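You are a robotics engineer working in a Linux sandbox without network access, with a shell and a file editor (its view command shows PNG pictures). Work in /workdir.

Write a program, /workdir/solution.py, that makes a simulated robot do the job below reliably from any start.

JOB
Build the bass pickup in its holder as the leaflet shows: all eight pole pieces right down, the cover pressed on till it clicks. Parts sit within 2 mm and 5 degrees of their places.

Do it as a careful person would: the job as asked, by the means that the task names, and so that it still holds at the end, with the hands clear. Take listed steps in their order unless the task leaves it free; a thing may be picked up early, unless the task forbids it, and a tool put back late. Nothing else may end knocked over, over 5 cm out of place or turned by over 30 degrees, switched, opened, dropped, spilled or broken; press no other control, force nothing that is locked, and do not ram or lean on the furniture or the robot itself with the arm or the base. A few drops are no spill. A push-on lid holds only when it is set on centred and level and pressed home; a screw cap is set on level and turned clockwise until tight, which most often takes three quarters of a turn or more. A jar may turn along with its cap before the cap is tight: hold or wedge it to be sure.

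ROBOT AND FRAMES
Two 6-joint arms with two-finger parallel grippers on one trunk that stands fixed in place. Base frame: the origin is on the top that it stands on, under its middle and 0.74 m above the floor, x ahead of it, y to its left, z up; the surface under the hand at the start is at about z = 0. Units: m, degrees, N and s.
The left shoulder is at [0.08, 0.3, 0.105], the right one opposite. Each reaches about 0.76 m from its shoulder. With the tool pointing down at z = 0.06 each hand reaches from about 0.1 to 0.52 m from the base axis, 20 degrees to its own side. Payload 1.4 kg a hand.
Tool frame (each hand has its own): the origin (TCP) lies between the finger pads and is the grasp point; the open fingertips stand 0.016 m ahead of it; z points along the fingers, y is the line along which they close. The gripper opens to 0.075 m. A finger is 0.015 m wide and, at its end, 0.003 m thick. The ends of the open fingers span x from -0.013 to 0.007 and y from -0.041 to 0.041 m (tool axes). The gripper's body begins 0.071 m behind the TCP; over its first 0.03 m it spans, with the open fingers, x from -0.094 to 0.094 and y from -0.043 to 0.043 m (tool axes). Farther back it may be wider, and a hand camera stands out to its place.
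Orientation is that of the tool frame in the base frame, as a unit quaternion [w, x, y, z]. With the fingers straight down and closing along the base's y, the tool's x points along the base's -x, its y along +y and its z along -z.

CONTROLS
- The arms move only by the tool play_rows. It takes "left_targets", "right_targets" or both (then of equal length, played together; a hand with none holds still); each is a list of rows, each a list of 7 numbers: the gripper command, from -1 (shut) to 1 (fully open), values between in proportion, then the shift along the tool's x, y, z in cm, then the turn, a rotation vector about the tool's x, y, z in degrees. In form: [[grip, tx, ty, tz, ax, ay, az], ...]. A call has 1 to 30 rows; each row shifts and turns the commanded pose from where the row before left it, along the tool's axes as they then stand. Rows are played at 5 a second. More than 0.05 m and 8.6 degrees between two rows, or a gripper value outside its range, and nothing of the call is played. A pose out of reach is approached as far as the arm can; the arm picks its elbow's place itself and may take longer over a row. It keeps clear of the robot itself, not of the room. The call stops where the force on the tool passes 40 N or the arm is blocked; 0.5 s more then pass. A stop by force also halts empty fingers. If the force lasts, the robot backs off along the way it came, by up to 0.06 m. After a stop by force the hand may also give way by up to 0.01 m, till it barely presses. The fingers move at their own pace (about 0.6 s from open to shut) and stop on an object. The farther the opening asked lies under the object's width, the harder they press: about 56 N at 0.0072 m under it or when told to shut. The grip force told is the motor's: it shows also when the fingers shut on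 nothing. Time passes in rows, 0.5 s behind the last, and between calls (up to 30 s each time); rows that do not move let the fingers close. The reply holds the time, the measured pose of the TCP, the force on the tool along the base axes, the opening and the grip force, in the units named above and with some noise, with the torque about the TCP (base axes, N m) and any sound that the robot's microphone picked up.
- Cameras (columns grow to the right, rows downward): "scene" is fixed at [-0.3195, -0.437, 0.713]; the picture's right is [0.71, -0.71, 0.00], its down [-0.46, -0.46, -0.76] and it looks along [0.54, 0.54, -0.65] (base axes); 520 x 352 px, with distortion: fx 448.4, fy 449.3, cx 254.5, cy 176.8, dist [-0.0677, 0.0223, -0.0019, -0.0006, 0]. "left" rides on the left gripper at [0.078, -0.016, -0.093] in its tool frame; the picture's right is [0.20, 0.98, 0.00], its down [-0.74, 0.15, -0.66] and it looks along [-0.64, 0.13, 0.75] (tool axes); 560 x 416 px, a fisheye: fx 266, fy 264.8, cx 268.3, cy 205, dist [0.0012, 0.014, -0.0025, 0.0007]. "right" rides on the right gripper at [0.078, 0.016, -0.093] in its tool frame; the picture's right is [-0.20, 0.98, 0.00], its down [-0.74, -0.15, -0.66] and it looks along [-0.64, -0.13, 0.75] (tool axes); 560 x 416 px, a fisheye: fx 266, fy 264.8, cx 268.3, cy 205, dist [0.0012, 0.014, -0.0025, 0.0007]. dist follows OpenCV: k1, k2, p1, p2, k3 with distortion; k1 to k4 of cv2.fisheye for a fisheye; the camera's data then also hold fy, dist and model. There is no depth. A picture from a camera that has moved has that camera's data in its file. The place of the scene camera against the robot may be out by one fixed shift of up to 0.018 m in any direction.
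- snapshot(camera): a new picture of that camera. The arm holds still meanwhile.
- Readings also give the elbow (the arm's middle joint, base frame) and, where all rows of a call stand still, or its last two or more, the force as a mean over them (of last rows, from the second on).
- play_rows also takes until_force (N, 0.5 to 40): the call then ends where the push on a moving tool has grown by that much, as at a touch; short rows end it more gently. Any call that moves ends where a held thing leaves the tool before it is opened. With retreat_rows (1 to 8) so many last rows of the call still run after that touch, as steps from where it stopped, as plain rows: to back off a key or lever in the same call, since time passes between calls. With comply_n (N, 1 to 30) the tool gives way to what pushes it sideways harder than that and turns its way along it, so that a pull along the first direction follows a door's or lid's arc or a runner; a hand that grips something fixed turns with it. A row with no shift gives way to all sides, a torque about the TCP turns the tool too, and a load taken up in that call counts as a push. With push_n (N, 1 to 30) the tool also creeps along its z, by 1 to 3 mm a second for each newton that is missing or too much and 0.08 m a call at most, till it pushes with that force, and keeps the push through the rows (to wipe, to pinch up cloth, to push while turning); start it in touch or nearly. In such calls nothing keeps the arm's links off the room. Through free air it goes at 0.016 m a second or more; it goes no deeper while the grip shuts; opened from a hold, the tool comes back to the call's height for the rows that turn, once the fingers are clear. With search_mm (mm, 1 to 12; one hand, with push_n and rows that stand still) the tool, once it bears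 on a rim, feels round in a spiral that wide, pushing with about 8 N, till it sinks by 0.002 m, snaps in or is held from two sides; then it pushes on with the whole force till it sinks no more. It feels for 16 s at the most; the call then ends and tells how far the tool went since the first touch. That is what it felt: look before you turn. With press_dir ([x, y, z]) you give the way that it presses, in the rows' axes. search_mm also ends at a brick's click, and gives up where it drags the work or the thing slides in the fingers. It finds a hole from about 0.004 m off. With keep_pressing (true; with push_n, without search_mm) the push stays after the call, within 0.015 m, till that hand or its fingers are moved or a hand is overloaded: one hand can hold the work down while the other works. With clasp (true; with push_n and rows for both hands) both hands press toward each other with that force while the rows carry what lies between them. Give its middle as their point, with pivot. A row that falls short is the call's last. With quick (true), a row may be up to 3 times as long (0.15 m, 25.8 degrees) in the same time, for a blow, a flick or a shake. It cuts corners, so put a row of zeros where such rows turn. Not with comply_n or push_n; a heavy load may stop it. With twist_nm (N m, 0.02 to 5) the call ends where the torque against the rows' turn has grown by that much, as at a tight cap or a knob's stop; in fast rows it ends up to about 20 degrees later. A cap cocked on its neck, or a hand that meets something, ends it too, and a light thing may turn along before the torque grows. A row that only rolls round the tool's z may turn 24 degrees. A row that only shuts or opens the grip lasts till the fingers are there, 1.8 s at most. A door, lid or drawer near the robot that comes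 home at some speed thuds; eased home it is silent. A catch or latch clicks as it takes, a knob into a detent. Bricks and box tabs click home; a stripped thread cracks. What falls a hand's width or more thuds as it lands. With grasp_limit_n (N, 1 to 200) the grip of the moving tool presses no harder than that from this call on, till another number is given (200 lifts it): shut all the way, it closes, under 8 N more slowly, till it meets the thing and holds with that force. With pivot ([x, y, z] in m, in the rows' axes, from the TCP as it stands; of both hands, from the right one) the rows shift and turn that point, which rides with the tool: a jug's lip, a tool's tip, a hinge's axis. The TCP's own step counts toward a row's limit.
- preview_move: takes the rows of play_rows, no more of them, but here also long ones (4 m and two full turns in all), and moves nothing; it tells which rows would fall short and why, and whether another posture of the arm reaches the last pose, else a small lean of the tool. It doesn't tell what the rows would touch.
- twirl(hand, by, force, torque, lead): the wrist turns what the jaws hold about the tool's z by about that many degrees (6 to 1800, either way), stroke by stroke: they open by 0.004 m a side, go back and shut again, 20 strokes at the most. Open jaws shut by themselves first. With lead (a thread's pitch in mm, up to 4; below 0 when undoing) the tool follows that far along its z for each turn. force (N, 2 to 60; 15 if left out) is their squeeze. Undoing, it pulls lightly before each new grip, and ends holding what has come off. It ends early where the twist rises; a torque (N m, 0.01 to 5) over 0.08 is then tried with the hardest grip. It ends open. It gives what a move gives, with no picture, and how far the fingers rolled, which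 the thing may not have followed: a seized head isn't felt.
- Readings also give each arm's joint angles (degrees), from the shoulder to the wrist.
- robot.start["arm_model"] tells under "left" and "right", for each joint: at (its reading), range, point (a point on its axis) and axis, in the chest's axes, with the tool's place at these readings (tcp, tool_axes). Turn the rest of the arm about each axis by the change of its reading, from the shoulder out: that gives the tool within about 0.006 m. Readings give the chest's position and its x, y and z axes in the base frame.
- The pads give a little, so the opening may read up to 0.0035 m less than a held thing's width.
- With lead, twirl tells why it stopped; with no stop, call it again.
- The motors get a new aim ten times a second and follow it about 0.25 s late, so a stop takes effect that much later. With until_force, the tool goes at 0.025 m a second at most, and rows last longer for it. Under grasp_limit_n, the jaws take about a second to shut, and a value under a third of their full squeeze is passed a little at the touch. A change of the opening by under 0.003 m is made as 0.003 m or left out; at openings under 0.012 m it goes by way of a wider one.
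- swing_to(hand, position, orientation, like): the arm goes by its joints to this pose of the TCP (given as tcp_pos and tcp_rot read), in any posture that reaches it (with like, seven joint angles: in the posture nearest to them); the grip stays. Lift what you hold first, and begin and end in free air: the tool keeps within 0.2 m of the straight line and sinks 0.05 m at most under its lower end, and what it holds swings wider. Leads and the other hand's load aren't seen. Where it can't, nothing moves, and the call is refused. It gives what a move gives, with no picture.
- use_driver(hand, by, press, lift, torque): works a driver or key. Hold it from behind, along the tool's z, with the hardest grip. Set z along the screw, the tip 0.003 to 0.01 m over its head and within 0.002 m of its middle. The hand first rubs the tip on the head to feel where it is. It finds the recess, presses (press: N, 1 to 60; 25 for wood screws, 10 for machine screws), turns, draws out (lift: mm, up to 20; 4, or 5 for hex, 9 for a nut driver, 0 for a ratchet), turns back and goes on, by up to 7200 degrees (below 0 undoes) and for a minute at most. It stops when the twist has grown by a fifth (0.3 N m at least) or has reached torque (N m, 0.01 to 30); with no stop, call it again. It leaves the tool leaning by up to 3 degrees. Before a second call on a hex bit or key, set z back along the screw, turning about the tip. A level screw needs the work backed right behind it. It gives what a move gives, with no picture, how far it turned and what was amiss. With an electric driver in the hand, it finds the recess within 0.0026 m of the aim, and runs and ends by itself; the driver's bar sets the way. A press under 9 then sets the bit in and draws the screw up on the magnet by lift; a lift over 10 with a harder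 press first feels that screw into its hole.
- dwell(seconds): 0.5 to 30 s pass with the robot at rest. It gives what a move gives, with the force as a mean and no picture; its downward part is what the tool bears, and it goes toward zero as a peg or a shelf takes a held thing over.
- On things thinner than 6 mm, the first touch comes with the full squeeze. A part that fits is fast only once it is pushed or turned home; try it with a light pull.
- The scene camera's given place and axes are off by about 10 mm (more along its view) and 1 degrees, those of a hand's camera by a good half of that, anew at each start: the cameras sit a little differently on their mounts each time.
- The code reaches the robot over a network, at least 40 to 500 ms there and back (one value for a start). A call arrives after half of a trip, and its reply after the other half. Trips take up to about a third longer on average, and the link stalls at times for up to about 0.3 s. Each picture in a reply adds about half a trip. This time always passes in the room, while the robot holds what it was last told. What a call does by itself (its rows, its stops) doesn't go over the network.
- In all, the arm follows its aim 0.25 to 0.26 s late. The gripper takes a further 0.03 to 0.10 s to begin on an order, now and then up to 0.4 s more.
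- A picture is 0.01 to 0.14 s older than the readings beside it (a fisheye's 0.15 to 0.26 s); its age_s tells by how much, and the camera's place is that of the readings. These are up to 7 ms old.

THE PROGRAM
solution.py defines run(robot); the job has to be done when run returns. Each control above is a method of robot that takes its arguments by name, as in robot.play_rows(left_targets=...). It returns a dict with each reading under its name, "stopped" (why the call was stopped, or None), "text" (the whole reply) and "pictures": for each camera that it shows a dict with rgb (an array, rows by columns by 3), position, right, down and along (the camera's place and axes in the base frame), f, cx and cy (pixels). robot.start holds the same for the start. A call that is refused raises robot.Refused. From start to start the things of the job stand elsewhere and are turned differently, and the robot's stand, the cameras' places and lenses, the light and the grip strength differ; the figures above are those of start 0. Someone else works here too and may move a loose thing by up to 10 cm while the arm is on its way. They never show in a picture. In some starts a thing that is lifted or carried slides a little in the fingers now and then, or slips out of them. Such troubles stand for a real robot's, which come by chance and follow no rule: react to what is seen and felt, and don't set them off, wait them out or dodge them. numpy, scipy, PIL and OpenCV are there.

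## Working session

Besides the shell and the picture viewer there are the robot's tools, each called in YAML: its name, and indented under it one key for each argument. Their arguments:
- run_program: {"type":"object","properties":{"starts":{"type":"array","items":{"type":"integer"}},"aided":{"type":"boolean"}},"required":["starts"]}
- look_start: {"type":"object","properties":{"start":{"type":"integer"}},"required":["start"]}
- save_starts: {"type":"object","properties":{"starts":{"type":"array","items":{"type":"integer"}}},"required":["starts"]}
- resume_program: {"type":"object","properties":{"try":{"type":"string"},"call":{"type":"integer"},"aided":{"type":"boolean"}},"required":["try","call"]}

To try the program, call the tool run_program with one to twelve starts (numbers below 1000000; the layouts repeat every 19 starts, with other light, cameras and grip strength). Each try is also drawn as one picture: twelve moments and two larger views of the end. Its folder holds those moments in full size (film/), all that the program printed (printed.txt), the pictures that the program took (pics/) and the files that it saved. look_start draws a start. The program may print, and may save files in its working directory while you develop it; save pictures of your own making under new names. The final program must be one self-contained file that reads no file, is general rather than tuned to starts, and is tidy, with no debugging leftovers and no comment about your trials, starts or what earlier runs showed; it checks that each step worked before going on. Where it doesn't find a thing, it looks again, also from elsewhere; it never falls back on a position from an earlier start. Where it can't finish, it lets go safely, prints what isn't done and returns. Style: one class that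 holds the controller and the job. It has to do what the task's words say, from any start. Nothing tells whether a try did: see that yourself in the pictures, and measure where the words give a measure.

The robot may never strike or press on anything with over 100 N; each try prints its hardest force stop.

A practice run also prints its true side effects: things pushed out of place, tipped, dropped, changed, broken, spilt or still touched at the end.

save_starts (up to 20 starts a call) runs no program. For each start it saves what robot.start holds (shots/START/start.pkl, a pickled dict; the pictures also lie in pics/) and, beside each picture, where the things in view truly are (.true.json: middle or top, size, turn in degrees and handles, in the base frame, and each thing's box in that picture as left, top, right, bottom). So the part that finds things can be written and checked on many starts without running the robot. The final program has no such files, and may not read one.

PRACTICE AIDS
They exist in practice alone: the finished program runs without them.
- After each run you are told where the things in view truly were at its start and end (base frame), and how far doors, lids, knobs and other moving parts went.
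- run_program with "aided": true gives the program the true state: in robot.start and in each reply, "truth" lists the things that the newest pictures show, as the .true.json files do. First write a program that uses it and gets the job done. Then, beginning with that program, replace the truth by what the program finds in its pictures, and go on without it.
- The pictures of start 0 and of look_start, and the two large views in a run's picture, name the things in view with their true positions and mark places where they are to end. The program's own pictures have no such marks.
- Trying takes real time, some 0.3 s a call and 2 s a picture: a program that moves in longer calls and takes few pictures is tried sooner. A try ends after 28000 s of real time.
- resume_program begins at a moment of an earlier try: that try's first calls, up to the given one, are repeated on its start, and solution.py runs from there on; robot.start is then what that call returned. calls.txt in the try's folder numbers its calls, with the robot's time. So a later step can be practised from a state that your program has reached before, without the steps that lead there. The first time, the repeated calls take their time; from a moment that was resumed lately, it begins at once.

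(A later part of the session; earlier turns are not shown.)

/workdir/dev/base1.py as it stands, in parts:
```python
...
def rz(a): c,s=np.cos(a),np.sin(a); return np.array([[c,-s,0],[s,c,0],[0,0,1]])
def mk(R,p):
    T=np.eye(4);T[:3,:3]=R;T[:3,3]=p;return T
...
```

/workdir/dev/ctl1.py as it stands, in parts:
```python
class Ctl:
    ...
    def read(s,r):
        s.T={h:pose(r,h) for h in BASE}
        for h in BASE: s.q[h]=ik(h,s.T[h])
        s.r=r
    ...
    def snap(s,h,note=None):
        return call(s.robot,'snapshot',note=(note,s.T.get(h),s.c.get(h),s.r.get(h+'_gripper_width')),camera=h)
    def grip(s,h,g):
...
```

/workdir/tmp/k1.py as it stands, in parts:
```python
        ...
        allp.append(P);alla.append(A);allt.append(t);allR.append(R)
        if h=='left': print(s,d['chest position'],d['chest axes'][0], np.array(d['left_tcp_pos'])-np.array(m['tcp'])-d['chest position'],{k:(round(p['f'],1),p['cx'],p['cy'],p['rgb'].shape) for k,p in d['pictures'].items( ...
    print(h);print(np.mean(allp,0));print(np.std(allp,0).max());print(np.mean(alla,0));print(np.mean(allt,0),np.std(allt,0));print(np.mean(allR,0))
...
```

```bash
cd /workdir; head -34 runs/006_start1/printed.txt | tail -24; cat > dev/util.py <<'EOF'
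exec(open('/workdir/dev/base1.py').read())
import cv2
def snaps(run):
    L=pickle.load(open(f'/workdir/runs/{run}/log.pkl','rb'))
    out=[]
    for n,k,r,note in L:
        if n=='snapshot':
            c=k['camera'];p=dict(r['pictures'][c]);p['cam']=c;p['note']=note;p['truth']=r.get('truth');out.append(p)
    return out
def grid(ims,nc,out):
    H=max(i.shape[0] for i in ims); W=max(i.shape[1] for i in ims)
    ims=[np.pad(i,((0,H-i.shape[0]),(0,W-i.shape[1]),(0,0))) for i in ims]
    while len(ims)%nc: ims.append(ims[0]*0)
    cv2.imwrite(out,np.vstack([np.hstack(ims[i:i+nc]) for i in range(0,len(ims),nc)])[:,:,::-1])
def crop(p,box=None,sc=1,label=None,gamma=1):
    im=p['rgb'][::-1,::-1] if p['cam']!='scene' else p['rgb']
    if box: im=im[box[1]:box[3],box[0]:box[2]]
    im=cv2.resize(np.ascontiguousarray(im),None,fx=sc,fy=sc,interpolation=cv2.INTER_CUBIC)
    if gamma!=1: im=(255*(im/255.)**gamma).astype(np.uint8)
    if label is not None: cv2.putText(im,str(label),(5,18),0,0.6,(255,255,0),2)
    return im
EOF
cat > tmp/v1.py <<'EOF'
exec(open('dev/util.py').read())
S=snaps('006_start1')
for i,p in enumerate(S): print(i,p['cam'],p['note'][0] if p['note'] and isinstance(p['note'][0],str) else 'g',end='; ')
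grid([crop(p,(90,200,470,416),0.8,i) for i,p in enumerate(S[2:38],2)],6,'tmp/a.png')
EOF
python3 tmp/v1.py
```

```text
plate -100 0 0.06 [0.2 0.5 1. ] [-0.04 -0.44  0.08  0.03  0.26  0.23]
plate -130 0 0.06 [ 1.7 -0.4  1. ] [ 0.37 -0.34 -0.05 -0.19  0.07 -0.21]
plate -100 -30 0.055 [ 1.2 -0.9  2. ] [-0.02 -0.31 -0.22 -0.01  0.01 -0.11]
plate -100 -40 0.05 [ 1.2 -0.1  0.8] [-0.05 -0.21 -0.09 -0.14  0.25  0.15]
plate -70 -35 0.055 [-1.7  2.  -5.8] [ 0.18  1.47  0.12  0.21 -0.08 -0.31]
   >> left hand out of reach, approached as far as the arm can: row 4 (row 4: the arm would meet the robot's body; short by 0.006 m and 6.0 degrees)
   resync [ -2.1868  -6.5229   3.8304  -2.0511 -24.8612 -39.6954]
   >> left hand out of reach, approached as far as the arm can: row 2 (row 2: the arm would meet the robot's body; short by 0.005 m and 4.0 degrees)
   resync [ -2.3764  -7.3673  -0.4289   5.564  -24.6447 -39.0339]
plate -12 -30 0.055 [-33.  -35.2  22.7] [ -1.89  -5.87  -1.44   4.38 -23.91 -38.24]
plate -60 0 0.08 [-1.1  1.7 -3. ] [ 0.17  0.46  0.35 -0.01 -0.11 -0.01]
holder -90 0 0.1 [ 0.5  0.5 -1.4] [-0.04  0.13  0.19 -0.2   0.34  0.04]
holder -90 0 0.06 [ 0.   1.3 -1.1] [ 0.19 -0.06  0.34 -0.18 -0.12 -0.03]
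holder -90 -30 0.055 [ 0.2  0.2 -0.4] [-0.03  0.32 -0.4   0.49  0.13 -0.24]
holder -135 0 0.07 [-0.7  1.3 -1.7] [ 0.05  0.19  0.16  0.12  0.01 -0.02]
holder -45 0 0.06 [-0.1  1.2 -1.3] [0.02 0.15 0.12 0.06 0.24 0.05]
holder -45 -30 0.06 [-0.3  0.5 -0.3] [ 0.07  0.07 -0.09  0.25 -0.08  0.05]
holder 0 0 0.06 [-1.7  1.4 -1.9] [ 0.05 -0.06  0.59 -0.12 -0.01  0.18]
holder 0 0 0.11 [-2.4  0.1 -0.8] [-0.15 -0.14  0.44  0.04 -0.12  0.26]
holder 0 -35 0.055 [-1.2  1.5 -1.1] [ 0.11  0.04  0.03  0.44 -0.13  0.16]
holder 45 0 0.07 [-2.2  1.2 -3.2] [-0.1   0.1   0.61 -0.11  0.15  0.28]
holder 0 12 0.05 [-0.8  0.9 -1.9] [ 0.03  0.05  0.43 -0.22  0.08  0.19]
block -60 -25 0.06 [-1.5  2.4 -3.3] [-0.01 -0.    0.63 -0.05 -0.02  0.22]
block -30 -25 0.06 [-0.6  1.1 -1.1] [-0.   -0.08  0.34 -0.06 -0.    0.13]
0 left open; 1 left half; 2 left coil; 3 left coil; 4 left coil; 5 left coil; 6 left coil; 7 left coil; 8 left coil; 9 left plate; 10 left plate; 11 left plate; 12 left plate; 13 left plate; 14 left plate; 15 left plate; 16 left plate; 17 left plate; 18 left plate; 19 left holder; 20 left holder; 21 left holder; 22 left holder; 23 left holder; 24 left holder; 25 left holder; 26 left holder; 27 left holder; 28 left holder; 29 left holder; 30 left block; 31 left block; 32 left block; 33 left cover; 34 left cover; 35 left pole; 36 left pole; 37 left x; 38 left g; 39 right rgrip; 40 left g; 41 right rgrip; 42 left g; 43 right rgrip; 44 left g; 45 right rgrip; 46 left g; 47 right rgrip; 48 left g; 49 right rgrip; 50 scene g; 51 right cover; 52 right cover; 53 right cover; 54 right cover; 55 right cover; 56 right cover; 57 right block; 58 right block; 59 right block; 60 right block; 61 right holder; 
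```

View /workdir/tmp/a.png

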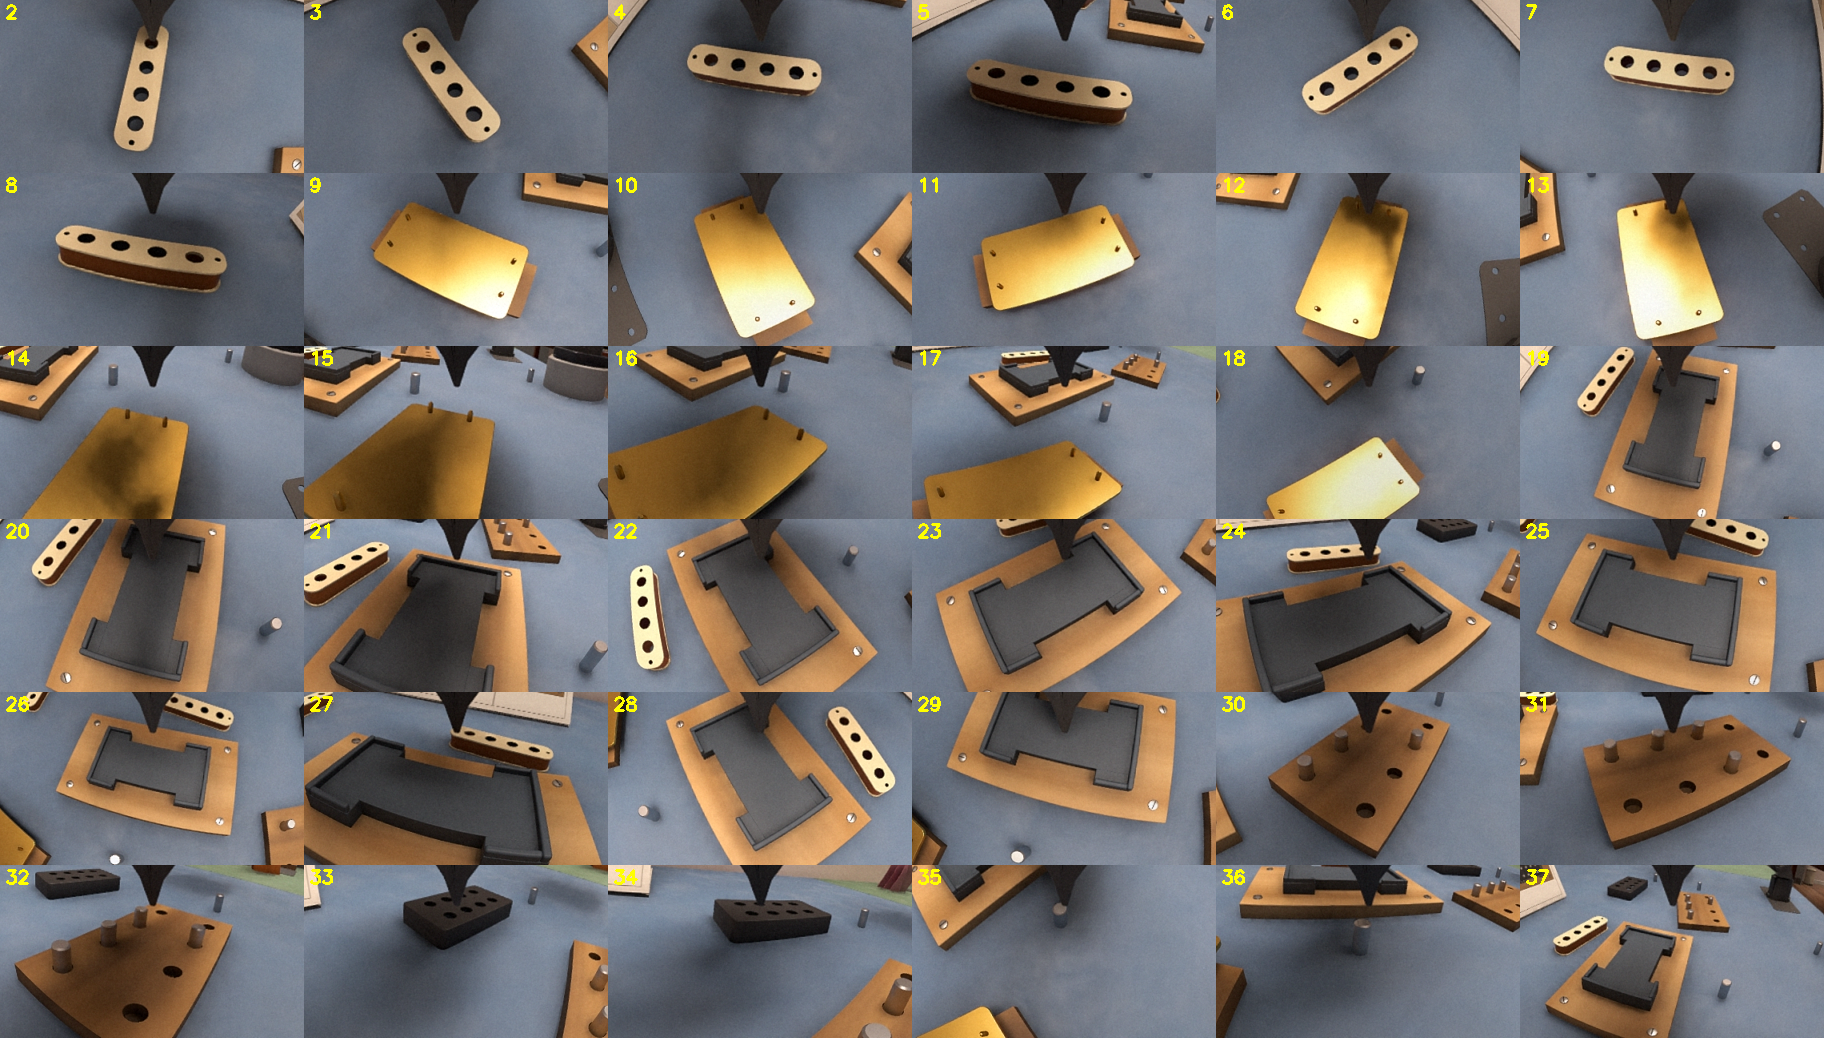

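```bash
cd /workdir; cat > tmp/v2.py <<'EOF'
exec(open('dev/util.py').read())
S=snaps('006_start1')
grid([crop(S[27],(90,230,310,416),4,27,0.6),crop(S[21],(190,225,410,411),4,21,0.6),crop(S[15],(190,230,410,416),4,15),crop(S[8],(150,220,370,406),4,8)],2,'tmp/a.png')
grid([crop(S[i],(60,60,500,416),1.4,i,0.6) for i in (38,40,42,44,46,48)],3,'tmp/b.png')
EOF
python3 tmp/v2.py
```

```text
(no output)
```

View /workdir/tmp/a.png

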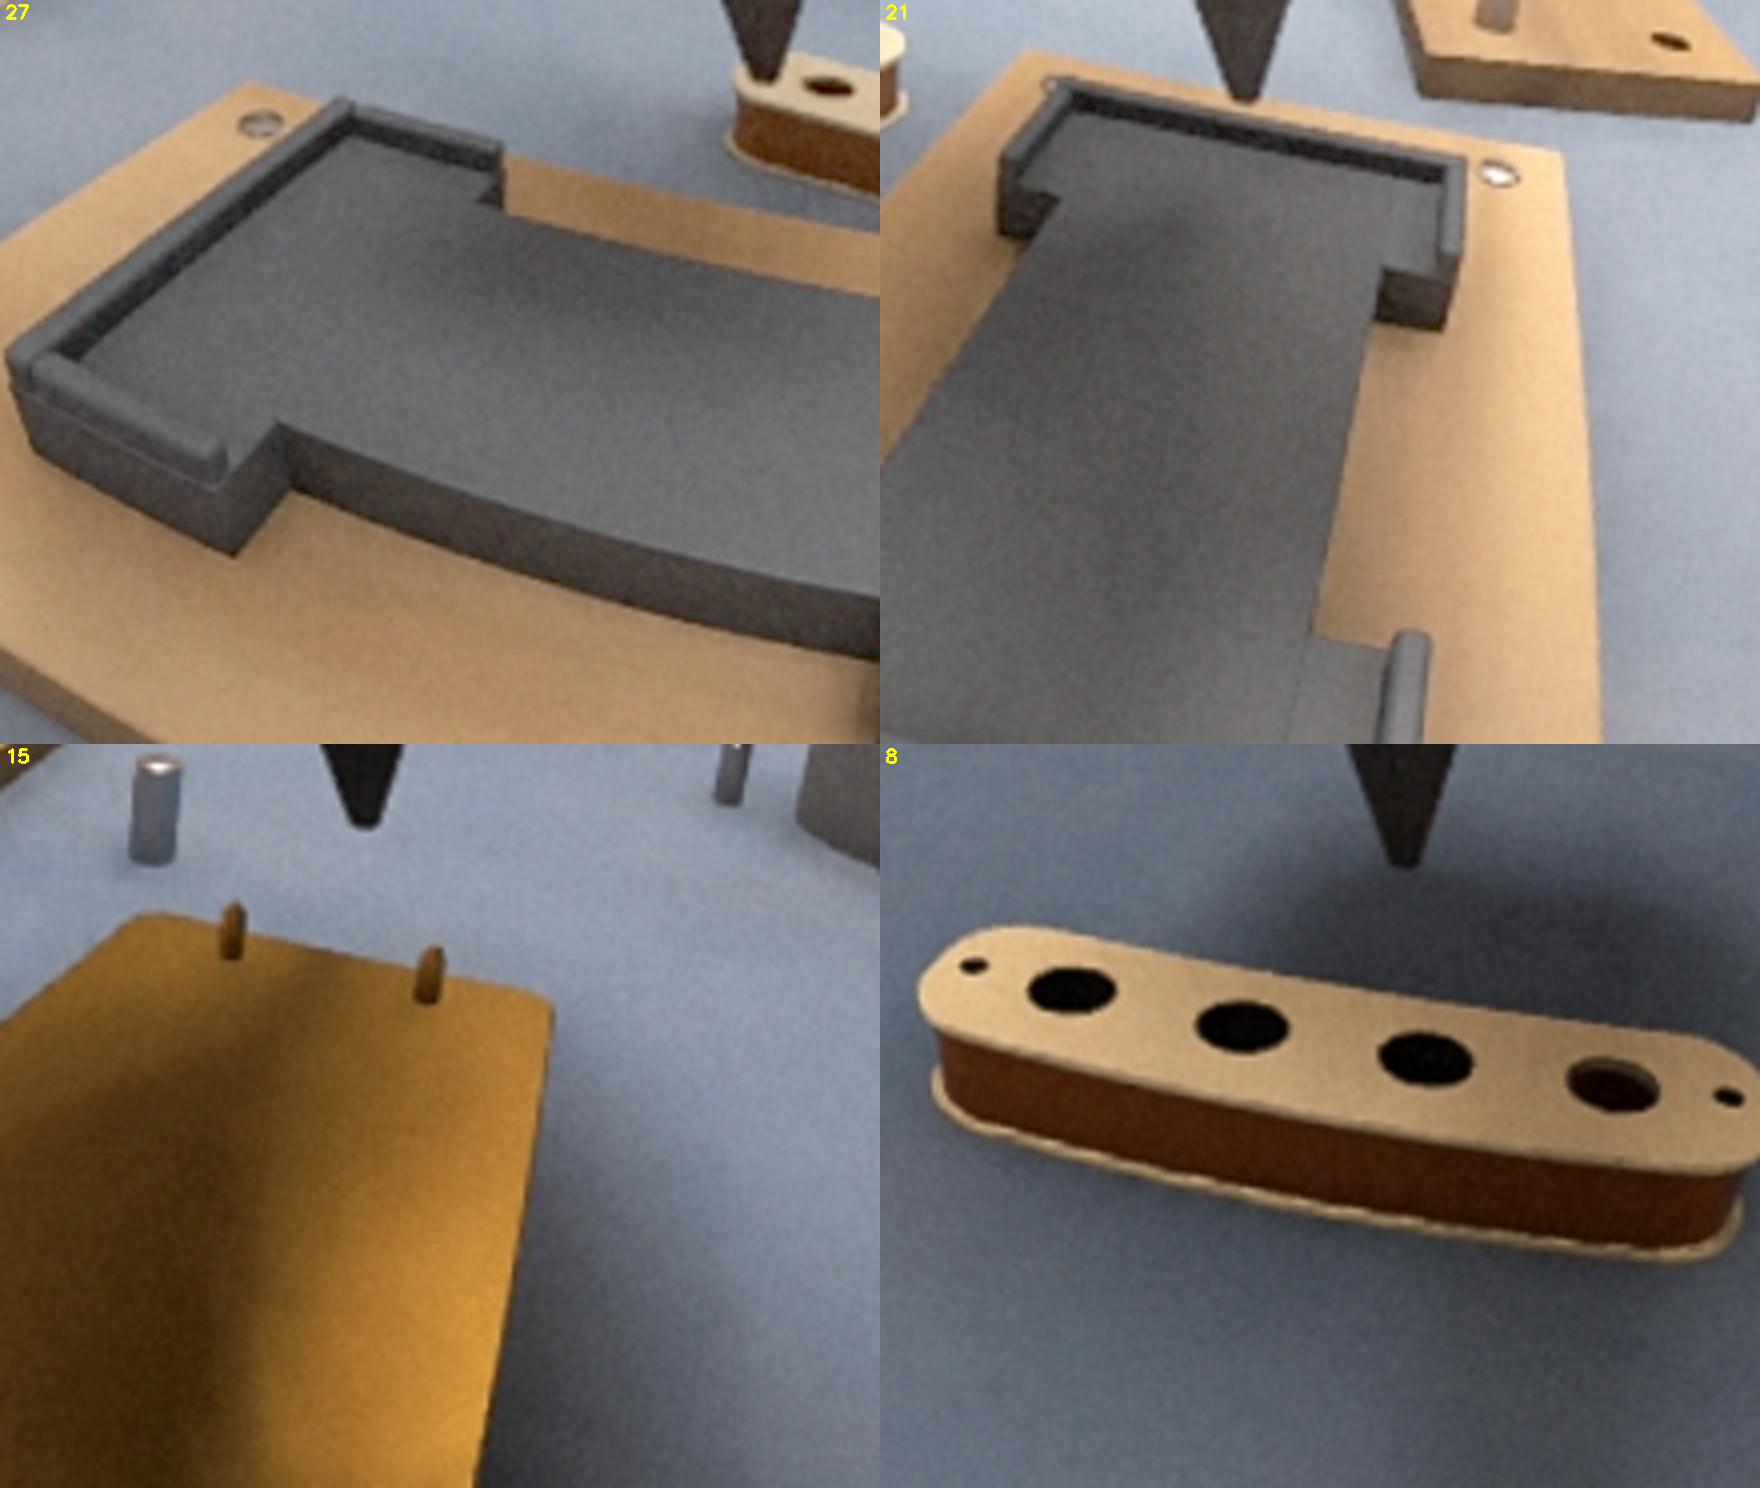

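View /workdir/tmp/b.png

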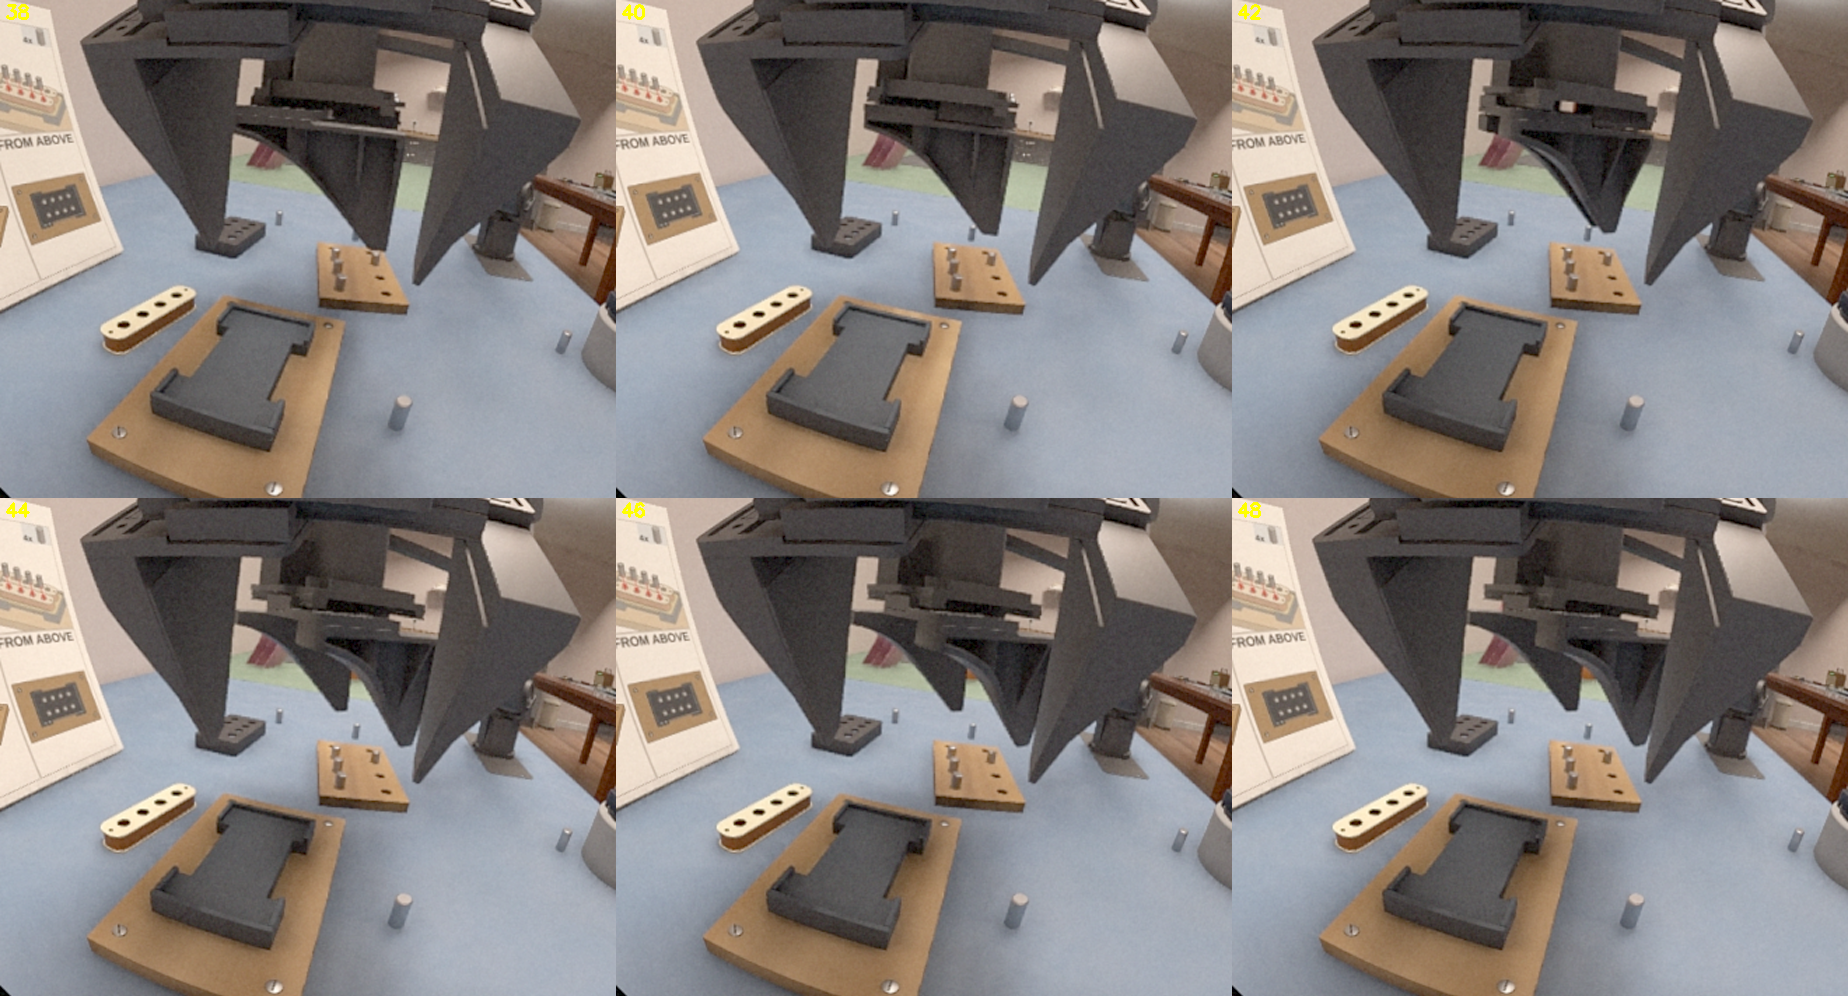

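```bash
cd /workdir; cat > dev/vis0.py <<'EOF'
exec(open('/workdir/dev/util.py').read())
from scipy.optimize import least_squares
from scipy.ndimage import gaussian_filter1d
def campose(p):
    U,_,V=np.linalg.svd(np.array([p['right'],p['down'],p['along']]).T); return mk(U@V,p['position'])
def project(p,X):
    r=np.hypot(X[...,0],X[...,1])+1e-12;k=p['dist']
    if p['model']=='fisheye':
        t=np.arctan2(r,X[...,2]);t2=t*t;s=t*(1+t2*(k[0]+t2*(k[1]+t2*(k[2]+t2*k[3]))))/r
        return np.stack([p['f']*s*X[...,0]+p['cx'],p['fy']*s*X[...,1]+p['cy']],-1)
    x=X[...,0]/X[...,2];y=X[...,1]/X[...,2];r2=x*x+y*y;s=1+r2*(k[0]+r2*(k[1]+r2*k[4]))
    return np.stack([p['f']*(x*s+2*k[2]*x*y+k[3]*(r2+2*x*x))+p['cx'],p['fy']*(y*s+k[2]*(r2+2*y*y)+2*k[3]*x*y)+p['cy']],-1)
def rays(p,uv):
    uv=np.asarray(uv,float);x=(uv[...,0]-p['cx'])/p['f'];y=(uv[...,1]-p['cy'])/p['fy'];d=np.hypot(x,y)+1e-12;t=d.copy();k=p['dist']
    for _ in range(8):
        t2=t*t;t=d/(1+t2*(k[0]+t2*(k[1]+t2*(k[2]+t2*k[3]))))
    return np.stack([np.sin(t)*x/d,np.sin(t)*y/d,np.cos(t)],-1)
def tf(T,P): return P@T[:3,:3].T+T[:3,3]
def inv(T): return mk(T[:3,:3].T,-T[:3,:3].T@T[:3,3])
def twist(v): return mk(Rot.from_rotvec(v[3:]).as_matrix(),v[:3])
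def untwist(T): return np.r_[T[:3,3],Rot.from_matrix(T[:3,:3]).as_rotvec()]
def topview(p,Tc,c,half,z,res=0.0005,yaw=0):
    n=int(2*half/res);g=(np.arange(n)-n/2+.5)*res
    X=np.stack([-g[:,None]+0*g[None],-g[None]+0*g[:,None],np.zeros((n,n))],-1)@rz(yaw).T+[c[0],c[1],z]
    uv=project(p,tf(inv(Tc),X)).astype(np.float32)
    return cv2.remap(p['rgb'],uv[...,0],uv[...,1],cv2.INTER_CUBIC)
EOF
cat > tmp/v3.py <<'EOF'
exec(open('dev/vis0.py').read())
S=snaps('006_start1')
ims=[]
for i in (19,22,25,26,28,61):
    im=topview(S[i],campose(S[i]),(0.315,0.07),0.14,0.012)
    for k in range(0,560,40): im[k,::4]=255;im[::4,k]=255
    ims.append(im)
grid(ims,3,'tmp/a.png')
EOF
python3 tmp/v3.py
```

```text
(no output)
```

View /workdir/tmp/a.png

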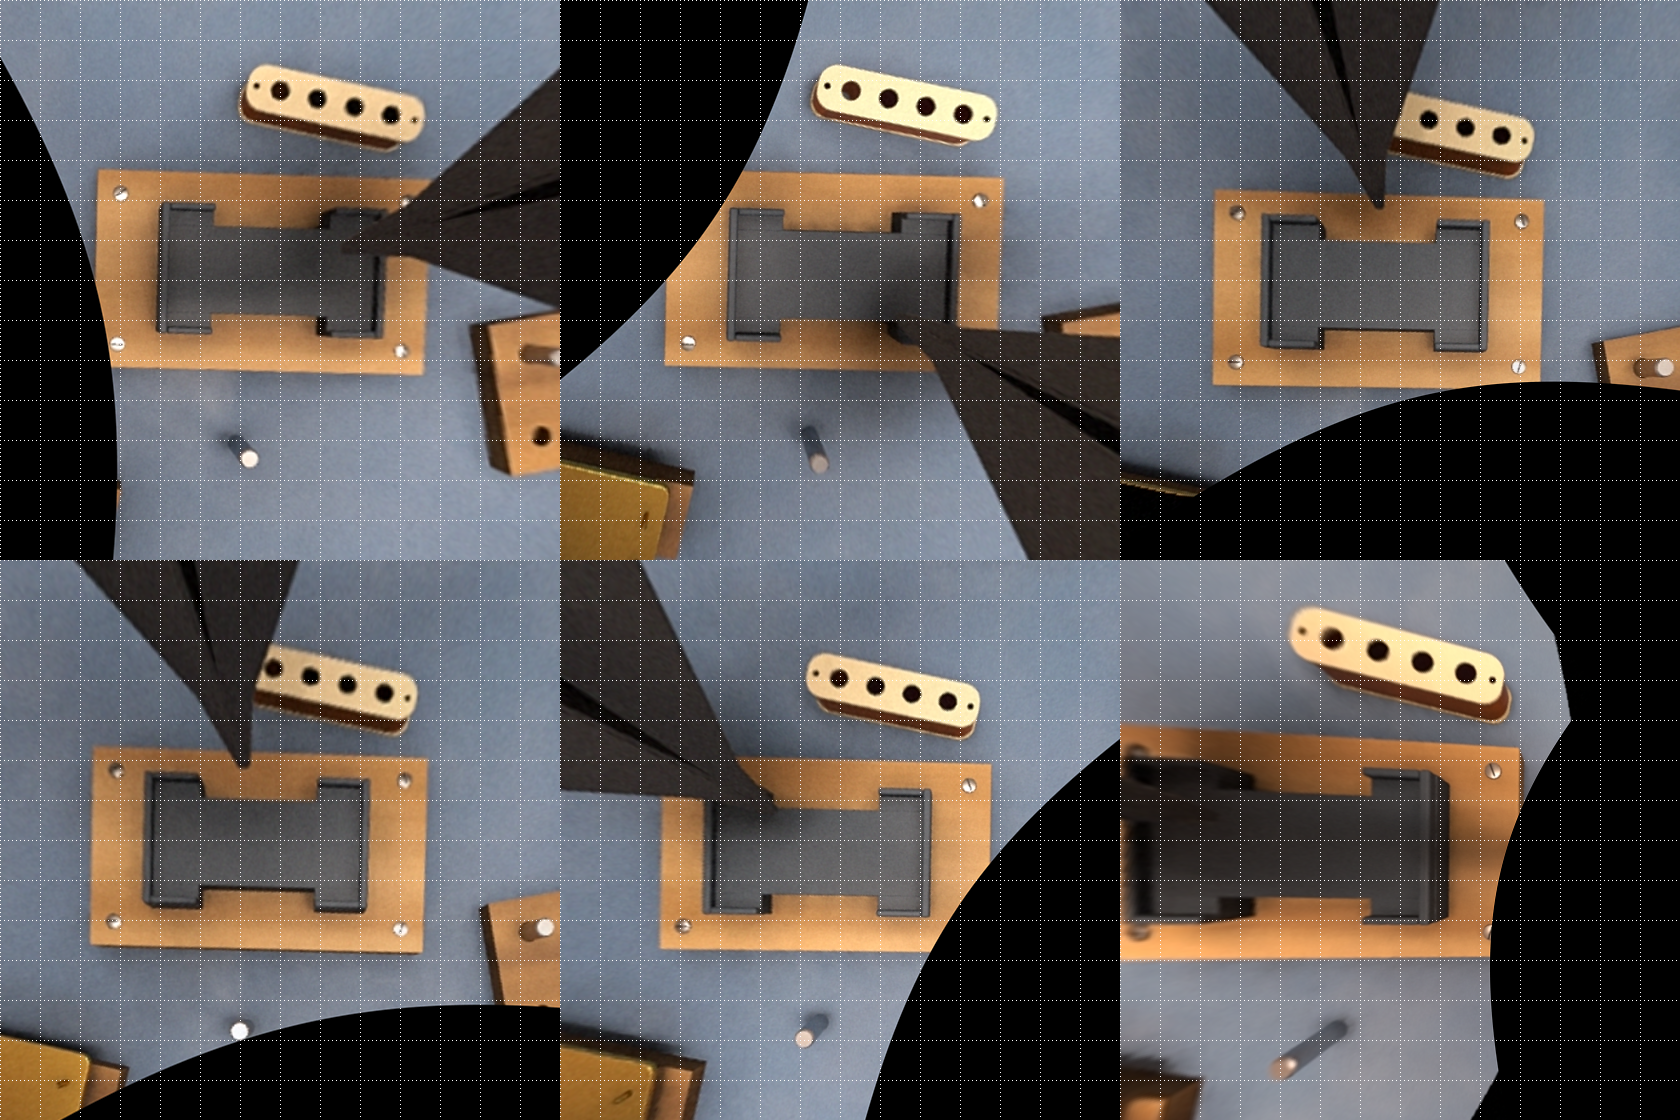

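```bash
cd /workdir; cat > dev/vis1.py <<'EOF'
exec(open('/workdir/dev/vis0.py').read())
WARM=np.array([1,0,-1.]);LUM=np.array([.4,.45,.15]);
class E:
    def __init__(s): s.P=[];s.N=[];s.side=[];s.w=[];s.tag=[];s.boxes=[]
    def add(s,P,N,side,w,tag):
        n=len(P);s.P.append(P);s.N.append(N);s.side.append(np.full(n,side));s.w.append(np.tile(w,(n,1)));s.tag+= [tag]*n
    def seg(s,a,b,z,n,side,w,tag,inset=0.0015,mirror=True):
        a=np.array(a,float);b=np.array(b,float);d=(b-a)/np.linalg.norm(b-a)
        P=np.linspace(a+d*inset,b-d*inset,n);N=np.tile([d[1],-d[0]],(n,1))
        for m in ([(1,1),(-1,1),(1,-1),(-1,-1)] if mirror else [(1,1)]):
            s.add(np.c_[P*m,np.full(n,z)],np.c_[N*m,np.zeros(n)],side,w,tag)
    def arc(s,c,r,z,a0,a1,n,side,w,tag,mirror=False):
        a=np.radians(a0+(a1-a0)*(np.arange(n)+.5)/n);N=np.c_[np.cos(a),np.sin(a)];P=np.array(c)+r*N
        for m in ([(1,1),(-1,1),(1,-1),(-1,-1)] if mirror else [(1,1)]):
            s.add(np.c_[P*m,np.full(n,z)],np.c_[N*m,np.zeros(n)],side,w,tag)
    def rrect(s,a,b,r,z,n,side,w,tag):
        if n[0]: s.seg((a-r,b),(0,b),z,n[0],side,w,tag)
        if n[1]: s.seg((a,0),(a,b-r),z,n[1],side,w,tag,inset=min(0.0015,abs(b-r)/4))
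        if n[2]: s.arc((a-r,b-r),r,z,0,90,n[2],side,w,tag,True)
    def done(s):
        s.P=np.vstack(s.P);s.N=np.vstack(s.N);s.side=np.concatenate(s.side);s.w=np.vstack(s.w);s.tag=np.array(s.tag);return s
def holder(g):
    g={k:v/1000 for k,v in g.items()};e=E();H=g['H']
    e.rrect(g['a'],g['b'],0,H,(20,12,0),-1,WARM,'top')
    e.rrect(g['a'],g['b'],0,0,(20,12,0),1,WARM,'bot')
    for z,zr,side,ins,t in ((H,H,1,0,'nb'),(g['zf'],g['zr'],-1,g['ins'],'nt')):
        e.seg((g['nx'],g['ny']),(0,g['ny']),z,8,side,-WARM,t+'1')
        e.seg((g['nx'],g['ay']-0.003),(g['nx'],g['ny']),z,3,side,-WARM,t+'2')
        e.seg((g['ax'],g['ay']-ins),(g['nx'],g['ay']-ins),zr,8,side,-WARM,t+'3')
        e.seg((g['ax']-ins,0),(g['ax']-ins,g['ay']),zr,10,side,-WARM,t+'4')
    e.arc((g['sx'],g['sy']),g['sr'],g['sz'],0,360,10,0,-WARM,'screw',True)
    e.boxes=[([-g['ax'],-g['ny'],H],[g['ax'],g['ny'],g['zf']]),([g['nx'],-g['ay'],H],[g['ax'],g['ay'],g['zr']-0.001]),([-g['ax'],-g['ay'],H],[-g['nx'],g['ay'],g['zr']-0.001])]
    return e.done()
def coil(g):
    g={k:v/1000 for k,v in g.items()};e=E();H=g['H']
    e.rrect(g['a'],g['b'],g['r'],H,(10,0,5),-1,LUM*[1.3,1,0],'top')
    e.rrect(g['a'],g['b'],g['r'],g['zt'],(10,0,5),1,LUM*[1.3,1,0],'topn')
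    e.rrect(g['a'],g['b'],g['r'],0,(10,0,5),1,WARM,'bot')
    for k in (-1.5,-.5,.5,1.5): e.arc((k*g['pitch'],0),g['hr'],H,0,360,16,0,-LUM,'hole')
    for k in (-1,1): e.arc((k*g['px'],0),g['pr'],H,0,360,8,0,-LUM,'pin')
    return e.done()
def plate(g):
    g={k:v/1000 for k,v in g.items()};e=E()
    e.rrect(g['a'],g['b'],g['r'],g['t'],(14,8,3),-1,np.array([.5,.5,-1]),'top')
    e.rrect(g['a'],g['b'],g['r'],0,(14,8,3),1,np.array([.5,.5,-1]),'bot')
    return e.done()
def cover(g):
    g={k:v/1000 for k,v in g.items()};e=E();B=np.array([0,.3,.7])
    e.rrect(g['a']-g['ins'],g['b']-g['ins'],g['r']-g['ins'],g['H'],(14,8,3),-1,-B,'top')
    e.rrect(g['a'],g['b'],g['r'],0,(14,8,3),1,-B,'bot')
    for k in (.5,1.5): e.arc((k*g['pitch'],g['hy']),g['hr'],g['hz'],0,360,14,0,-np.array([1,0,-.3])*2,'hole',True)
    return e.done()
def block(g):
    g={k:v/1000 for k,v in g.items()};e=E()
    e.rrect(g['a'],g['b'],0,g['H'],(20,12,0),-1,WARM,'top')
    e.rrect(g['a'],g['b'],0,0,(20,12,0),1,WARM,'bot')
    for k in (.5,1.5): e.arc((k*g['pitch'],g['hy']),g['hr'],g['H'],0,360,12,0,-np.array([1,0,-.5]),'hole',True)
    return e.done()
def blocked(P,C,boxes,eps=0.0004):
    out=np.zeros(len(P),bool);D=C-P
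    for lo,hi in boxes:
        t0=(np.array(lo)+eps-P)/D;t1=(np.array(hi)-eps-P)/D
        out|=np.maximum(np.minimum(t0,t1).max(1),0)<np.minimum(np.maximum(t0,t1).min(1),1)
    return out
def measure(p,e,T,reach,mask=None,thr=3):
    C=inv(T)[:3,3];face=((C-e.P)*e.N).sum(1)
    ok=((e.side==0)|(np.sign(face)==e.side))&~blocked(e.P,C,e.boxes)
    X=tf(T,e.P);uv=project(p,X)
    t=project(p,tf(T,e.P+1e-4*np.cross([0,0,1],e.N)))-uv;o=project(p,tf(T,e.P+1e-4*e.N))-uv
    t/=np.linalg.norm(t,axis=1)[:,None];n=np.c_[t[:,1],-t[:,0]];n*=np.sign((n*o).sum(1))[:,None]
    ok&=(uv[:,0]>4)&(uv[:,0]<555)&(uv[:,1]>4)&(uv[:,1]<411)&(np.hypot(uv[:,0]-p['cx'],uv[:,1]-p['cy'])<285)
    if mask is not None: ok&=mask[np.clip(uv[:,1],0,415).astype(int),np.clip(uv[:,0],0,559).astype(int)]==0
    idx=np.flatnonzero(ok)
    if not len(idx): return idx,None,None
    s=np.arange(-reach-3,reach+3.01,0.5)
    G=(uv[idx,None]+s[None,:,None]*n[idx,None]).astype(np.float32)
    if 'f32' not in p: p['f32']=p['rgb'].astype(np.float32)
    pr=sum(cv2.remap(p['f32'],G[...,0]+np.float32(k*t[idx,0:1]),G[...,1]+np.float32(k*t[idx,1:2]),cv2.INTER_CUBIC) for k in (-.8,0,.8))/3
    g=-gaussian_filter1d((pr*e.w[idx,None]).sum(2),1.6,axis=1,order=1)*2
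    sc=g*np.exp(-0.5*(s/(reach*1.2))**2);sc[:,:6]=-1;sc[:,-6:]=-1
    pk=np.zeros_like(g,bool);pk[:,1:-1]=(g[:,1:-1]>=g[:,:-2])&(g[:,1:-1]>g[:,2:]);sc[~pk]=-1
    k=sc.argmax(1).clip(1,len(s)-2);r=np.arange(len(idx));a,b,c=g[r,k-1],g[r,k],g[r,k+1]
    good=(sc[r,k]>0)&(b>thr);d=s[k]+0.5*0.5*(a-c)/np.minimum(a-2*b+c,-1e-9)
    idx=idx[good];return idx,uv[idx]+d[good,None]*n[idx],n[idx]
def fit(p,e,T,reaches,mask=None,prior=None):
    for reach in reaches:
        idx,m,n=measure(p,e,T,reach,mask)
        if len(idx)<12: return T,0,9
        T0=T;sig=max(reach/4,0.4)
        def res(v):
            r=((project(p,tf(T0@twist(v),e.P[idx]))-m)*n).sum(1)/sig
            if prior is not None: r=np.r_[r,untwist(inv(prior)@T0@twist(v))/[.01,.01,.005,.03,.03,.05]]
            return r
        o=least_squares(res,np.zeros(6),loss='cauchy',x_scale=[1e-3]*3+[1e-2]*3);T=T0@twist(o.x)
    r=o.fun[:len(idx)]*sig;return T,int((abs(r)<1).sum()),1.48*np.median(abs(r))
def draw(p,items,sc=3,box=None,gamma=1):
    im=crop(p,None,sc,None,gamma)
    for e,T,meas in items:
        C=inv(T)[:3,3];face=((C-e.P)*e.N).sum(1);ok=((e.side==0)|(np.sign(face)==e.side))&~blocked(e.P,C,e.boxes)
        for u in project(p,tf(T,e.P[ok])): cv2.circle(im,(int((559.5-u[0])*sc),int((415.5-u[1])*sc)),1,(255,0,0),-1)
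        if meas is not None:
            for u in meas: cv2.circle(im,(int((559.5-u[0])*sc),int((415.5-u[1])*sc)),1,(0,255,0),-1)
    return im if box is None else im[int(box[1]*sc):int(box[3]*sc),int(box[0]*sc):int(box[2]*sc)]
G=dict(holder=dict(a=82,b=48,H=12,ax=53,ay=31,nx=27,ny=21,zf=20,zr=24,ins=.3,sx=71,sy=38,sr=4,sz=12.5),
 coil=dict(a=45,b=11,r=10,H=14,zt=13,pitch=19,hr=5,px=40,pr=1.7),
 plate=dict(a=49,b=27,r=5,t=3),cover=dict(a=48.5,b=26.5,r=5,H=18,ins=.3,pitch=19,hy=11.5,hr=5,hz=18),
 block=dict(a=72.5,b=40,H=11,pitch=36,hy=22,hr=5.3))
SH=dict(holder=holder,coil=coil,plate=plate,cover=cover,block=block)
EOF
cat > tmp/g1.py <<'EOF'
exec(open('dev/vis1.py').read())
S=snaps('006_start1')
obj=dict(coilA=('coil',[0.392,0.258,0],-175),coilB=('coil',[0.397,0.042,0],-100),plate=('plate',[0.191,0.207,0.018],-102),holder=('holder',[0.317,0.077,0],-91),block=('block',[0.263,-0.123,0],-79),cover=('cover',[0.415,-0.157,0],-92))
out={}
for i,p in enumerate(S):
    if p['cam']=='scene' or 38<=i<=49 or i<2: continue
    name=p['note'][0]
    if name=='coil': name='coilA'
    if name in('x','pole'): name='holder'
    k,c,y=obj[name];e=SH[k](G[k]);best=None
    if p['cam']=='left':
        mask=np.zeros((416,560),np.uint8);cv2.fillPoly(mask,[np.array([[559-x,415-y_] for x,y_ in [(273,256),(290,256),(300,222),(365,130),(410,130),(410,0),(150,0),(150,90),(200,130),(258,220)]])],1)
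    else:
        mask=np.zeros((416,560),np.uint8);cv2.fillPoly(mask,[np.array([[559-x,415-y_] for x,y_ in [(286,232),(303,232),(318,200),(380,110),(420,110),(420,0),(150,0),(150,90),(210,110),(270,200)]])],1)
    p['mask']=mask
    for dx,dy in [(0,0),(6,0),(-6,0),(0,6),(0,-6),(8,8),(-8,8),(8,-8),(-8,-8)]:
        T0=inv(campose(p))@mk(rz(np.radians(y)),np.array(c)+[dx/1000,dy/1000,0])
        T,n,s=fit(p,e,T0,[14,10,7,5,4,3,2],mask,T0)
        if best is None or n>best[1]: best=(T,n,s)
    T,n,s=best;out[i]=(name,T,mask)
    D=inv(T0)@T;W=campose(p)@T
    print(i,name,n,round(s,2),(1000*W[:3,3]).round(1),Rot.from_matrix(W[:3,:3]).as_euler('xyz',degrees=True).round(1))
pickle.dump(out,open('tmp/init.pkl','wb'))
grid([draw(S[i],[(SH[obj[out[i][0]][0]](G[obj[out[i][0]][0]]),out[i][1],None)],1.6,(90,190,470,416)) for i in (3,8,9,12,21,25,31,52,54)],3,'tmp/a.png')
EOF
time python3 tmp/g1.py
```

```text
2 coilA 132 0.45 [390.1 263.2  -4.3] [  -2.    -0.2 -176.4]
3 coilA 163 0.49 [395.1 262.8  -2.9] [   0.8    0.5 -176.6]
4 coilA 162 0.44 [398.6 261.2  -2.2] [  -1.5    0.7 -176.6]
5 coilA 147 0.66 [397.2 259.5  -6.7] [  -1.6    0.7 -175.4]
6 coilA 162 0.43 [387.1 262.7  -6.3] [  -2.    -0.8 -175.9]
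7 coilA 161 0.45 [388.  259.1  -6.3] [  -1.7   -0.1 -176.1]
8 coilA 162 0.53 [387.5 260.7  -4.8] [  -3.1   -0.7 -176.4]
9 plate 77 0.31 [189.7 214.3  17. ] [  -8.2   -0.  -103.5]
10 plate 61 0.22 [184.2 203.3  26.7] [ -25.2    0.  -102.8]
11 plate 90 0.22 [195.7 212.4  12.9] [   0.     0.8 -103.5]
12 plate 92 0.13 [199.2 208.5  14.6] [   0.2    0.6 -103.1]
13 plate 83 0.28 [199.2 205.3  16.2] [   1.1    0.7 -103.2]
14 plate 69 0.07 [197.9 204.6  12.6] [   0.8    0.7 -101.9]
15 plate 73 0.07 [197.4 204.6  12.3] [   0.5    0.9 -102. ]
16 plate 78 0.18 [199.  206.1  12.9] [  -0.6    0.7 -102.1]
17 plate 64 0.17 [199.4 207.8  13.6] [  -1.8    0.5 -102.1]
18 plate 50 0.09 [196.8 212.6  15. ] [  -0.1    1.4 -102.8]
19 holder 161 0.61 [318.4  79.1   2.8] [  2.1   1.4 -91.3]
20 holder 151 0.42 [317.4  75.3   1.3] [  2.2   0.8 -91.1]
21 holder 137 0.47 [319.4  74.5  -1.4] [  1.2   0.6 -90.2]
22 holder 153 0.68 [319.6  73.5   2.8] [  0.4   1.1 -91.8]
23 holder 162 0.65 [314.3  81.8   1.3] [  0.8   1.2 -91.1]
24 holder 162 0.51 [318.3  77.   -1.4] [  1.    0.7 -89.6]
25 holder 180 0.52 [309.6  80.1  -0.5] [  0.7   1.6 -90.8]
26 holder 230 0.61 [309.4  79.8   2. ] [ -0.2   1.4 -91.2]
27 holder 163 0.43 [314.6  77.2  -0.9] [  1.    0.8 -90.2]
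28 holder 148 0.72 [307.7  77.5  -1.1] [  1.    0.6 -91.4]
29 holder 171 0.46 [305.6  78.5   0.5] [  0.7   1.2 -91.8]
30 block 163 0.32 [ 271.1 -124.9   -1.4] [  1.3  -0.9 -79. ]
31 block 196 0.16 [ 267.  -123.3   -0.2] [  1.4  -0.2 -79. ]
32 block 143 0.34 [ 271.5 -126.6    0.9] [  1.3  -0.9 -78.1]
33 cover 165 0.32 [ 421.4 -163.1   -1.9] [  1.3   0.  -92.4]
34 cover 188 0.25 [ 423.3 -160.9    1.8] [  1.3  -0.1 -91.7]
35 holder 139 0.23 [310.6  76.8   4.9] [ -0.5   0.7 -90.8]
36 holder 156 0.3 [313.6  76.6   1.8] [  1.3   0.5 -89.6]
37 holder 198 0.32 [319.1  79.8  -0.7] [  0.9   1.  -90.1]
51 cover 159 0.45 [ 417.4 -142.3    0.5] [  3.5   2.4 -93.2]
52 cover 176 0.5 [ 421.7 -147.6    0.1] [  4.    1.3 -93.6]
53 cover 188 0.54 [ 426.3 -154.1    1.2] [  4.5   1.3 -93.3]
54 cover 41 0.75 [ 409.7 -153.4    3.4] [  -5.9   -5.6 -102.2]
55 cover 163 0.35 [ 422.9 -161.4    0.9] [  2.8   0.3 -93.5]
56 cover 112 0.42 [ 417.1 -162.2    5.9] [  2.1   2.4 -93.1]
57 block 180 0.12 [ 261.5 -101.8    1.2] [  2.1   2.6 -79.6]
58 block 197 0.31 [ 268.8 -108.9    0.2] [  2.1   1.9 -79.9]
59 block 166 0.29 [ 272.9 -115.7    1.4] [  2.1   0.9 -80. ]
60 block 183 0.23 [ 267.8 -111.7   10.7] [  2.1   2.  -79.7]
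61 holder 165 0.42 [309.5  92.6  12.9] [  1.    3.4 -91.1]
real	0m27.348s
user	0m27.261s
sys	0m0.264s
```

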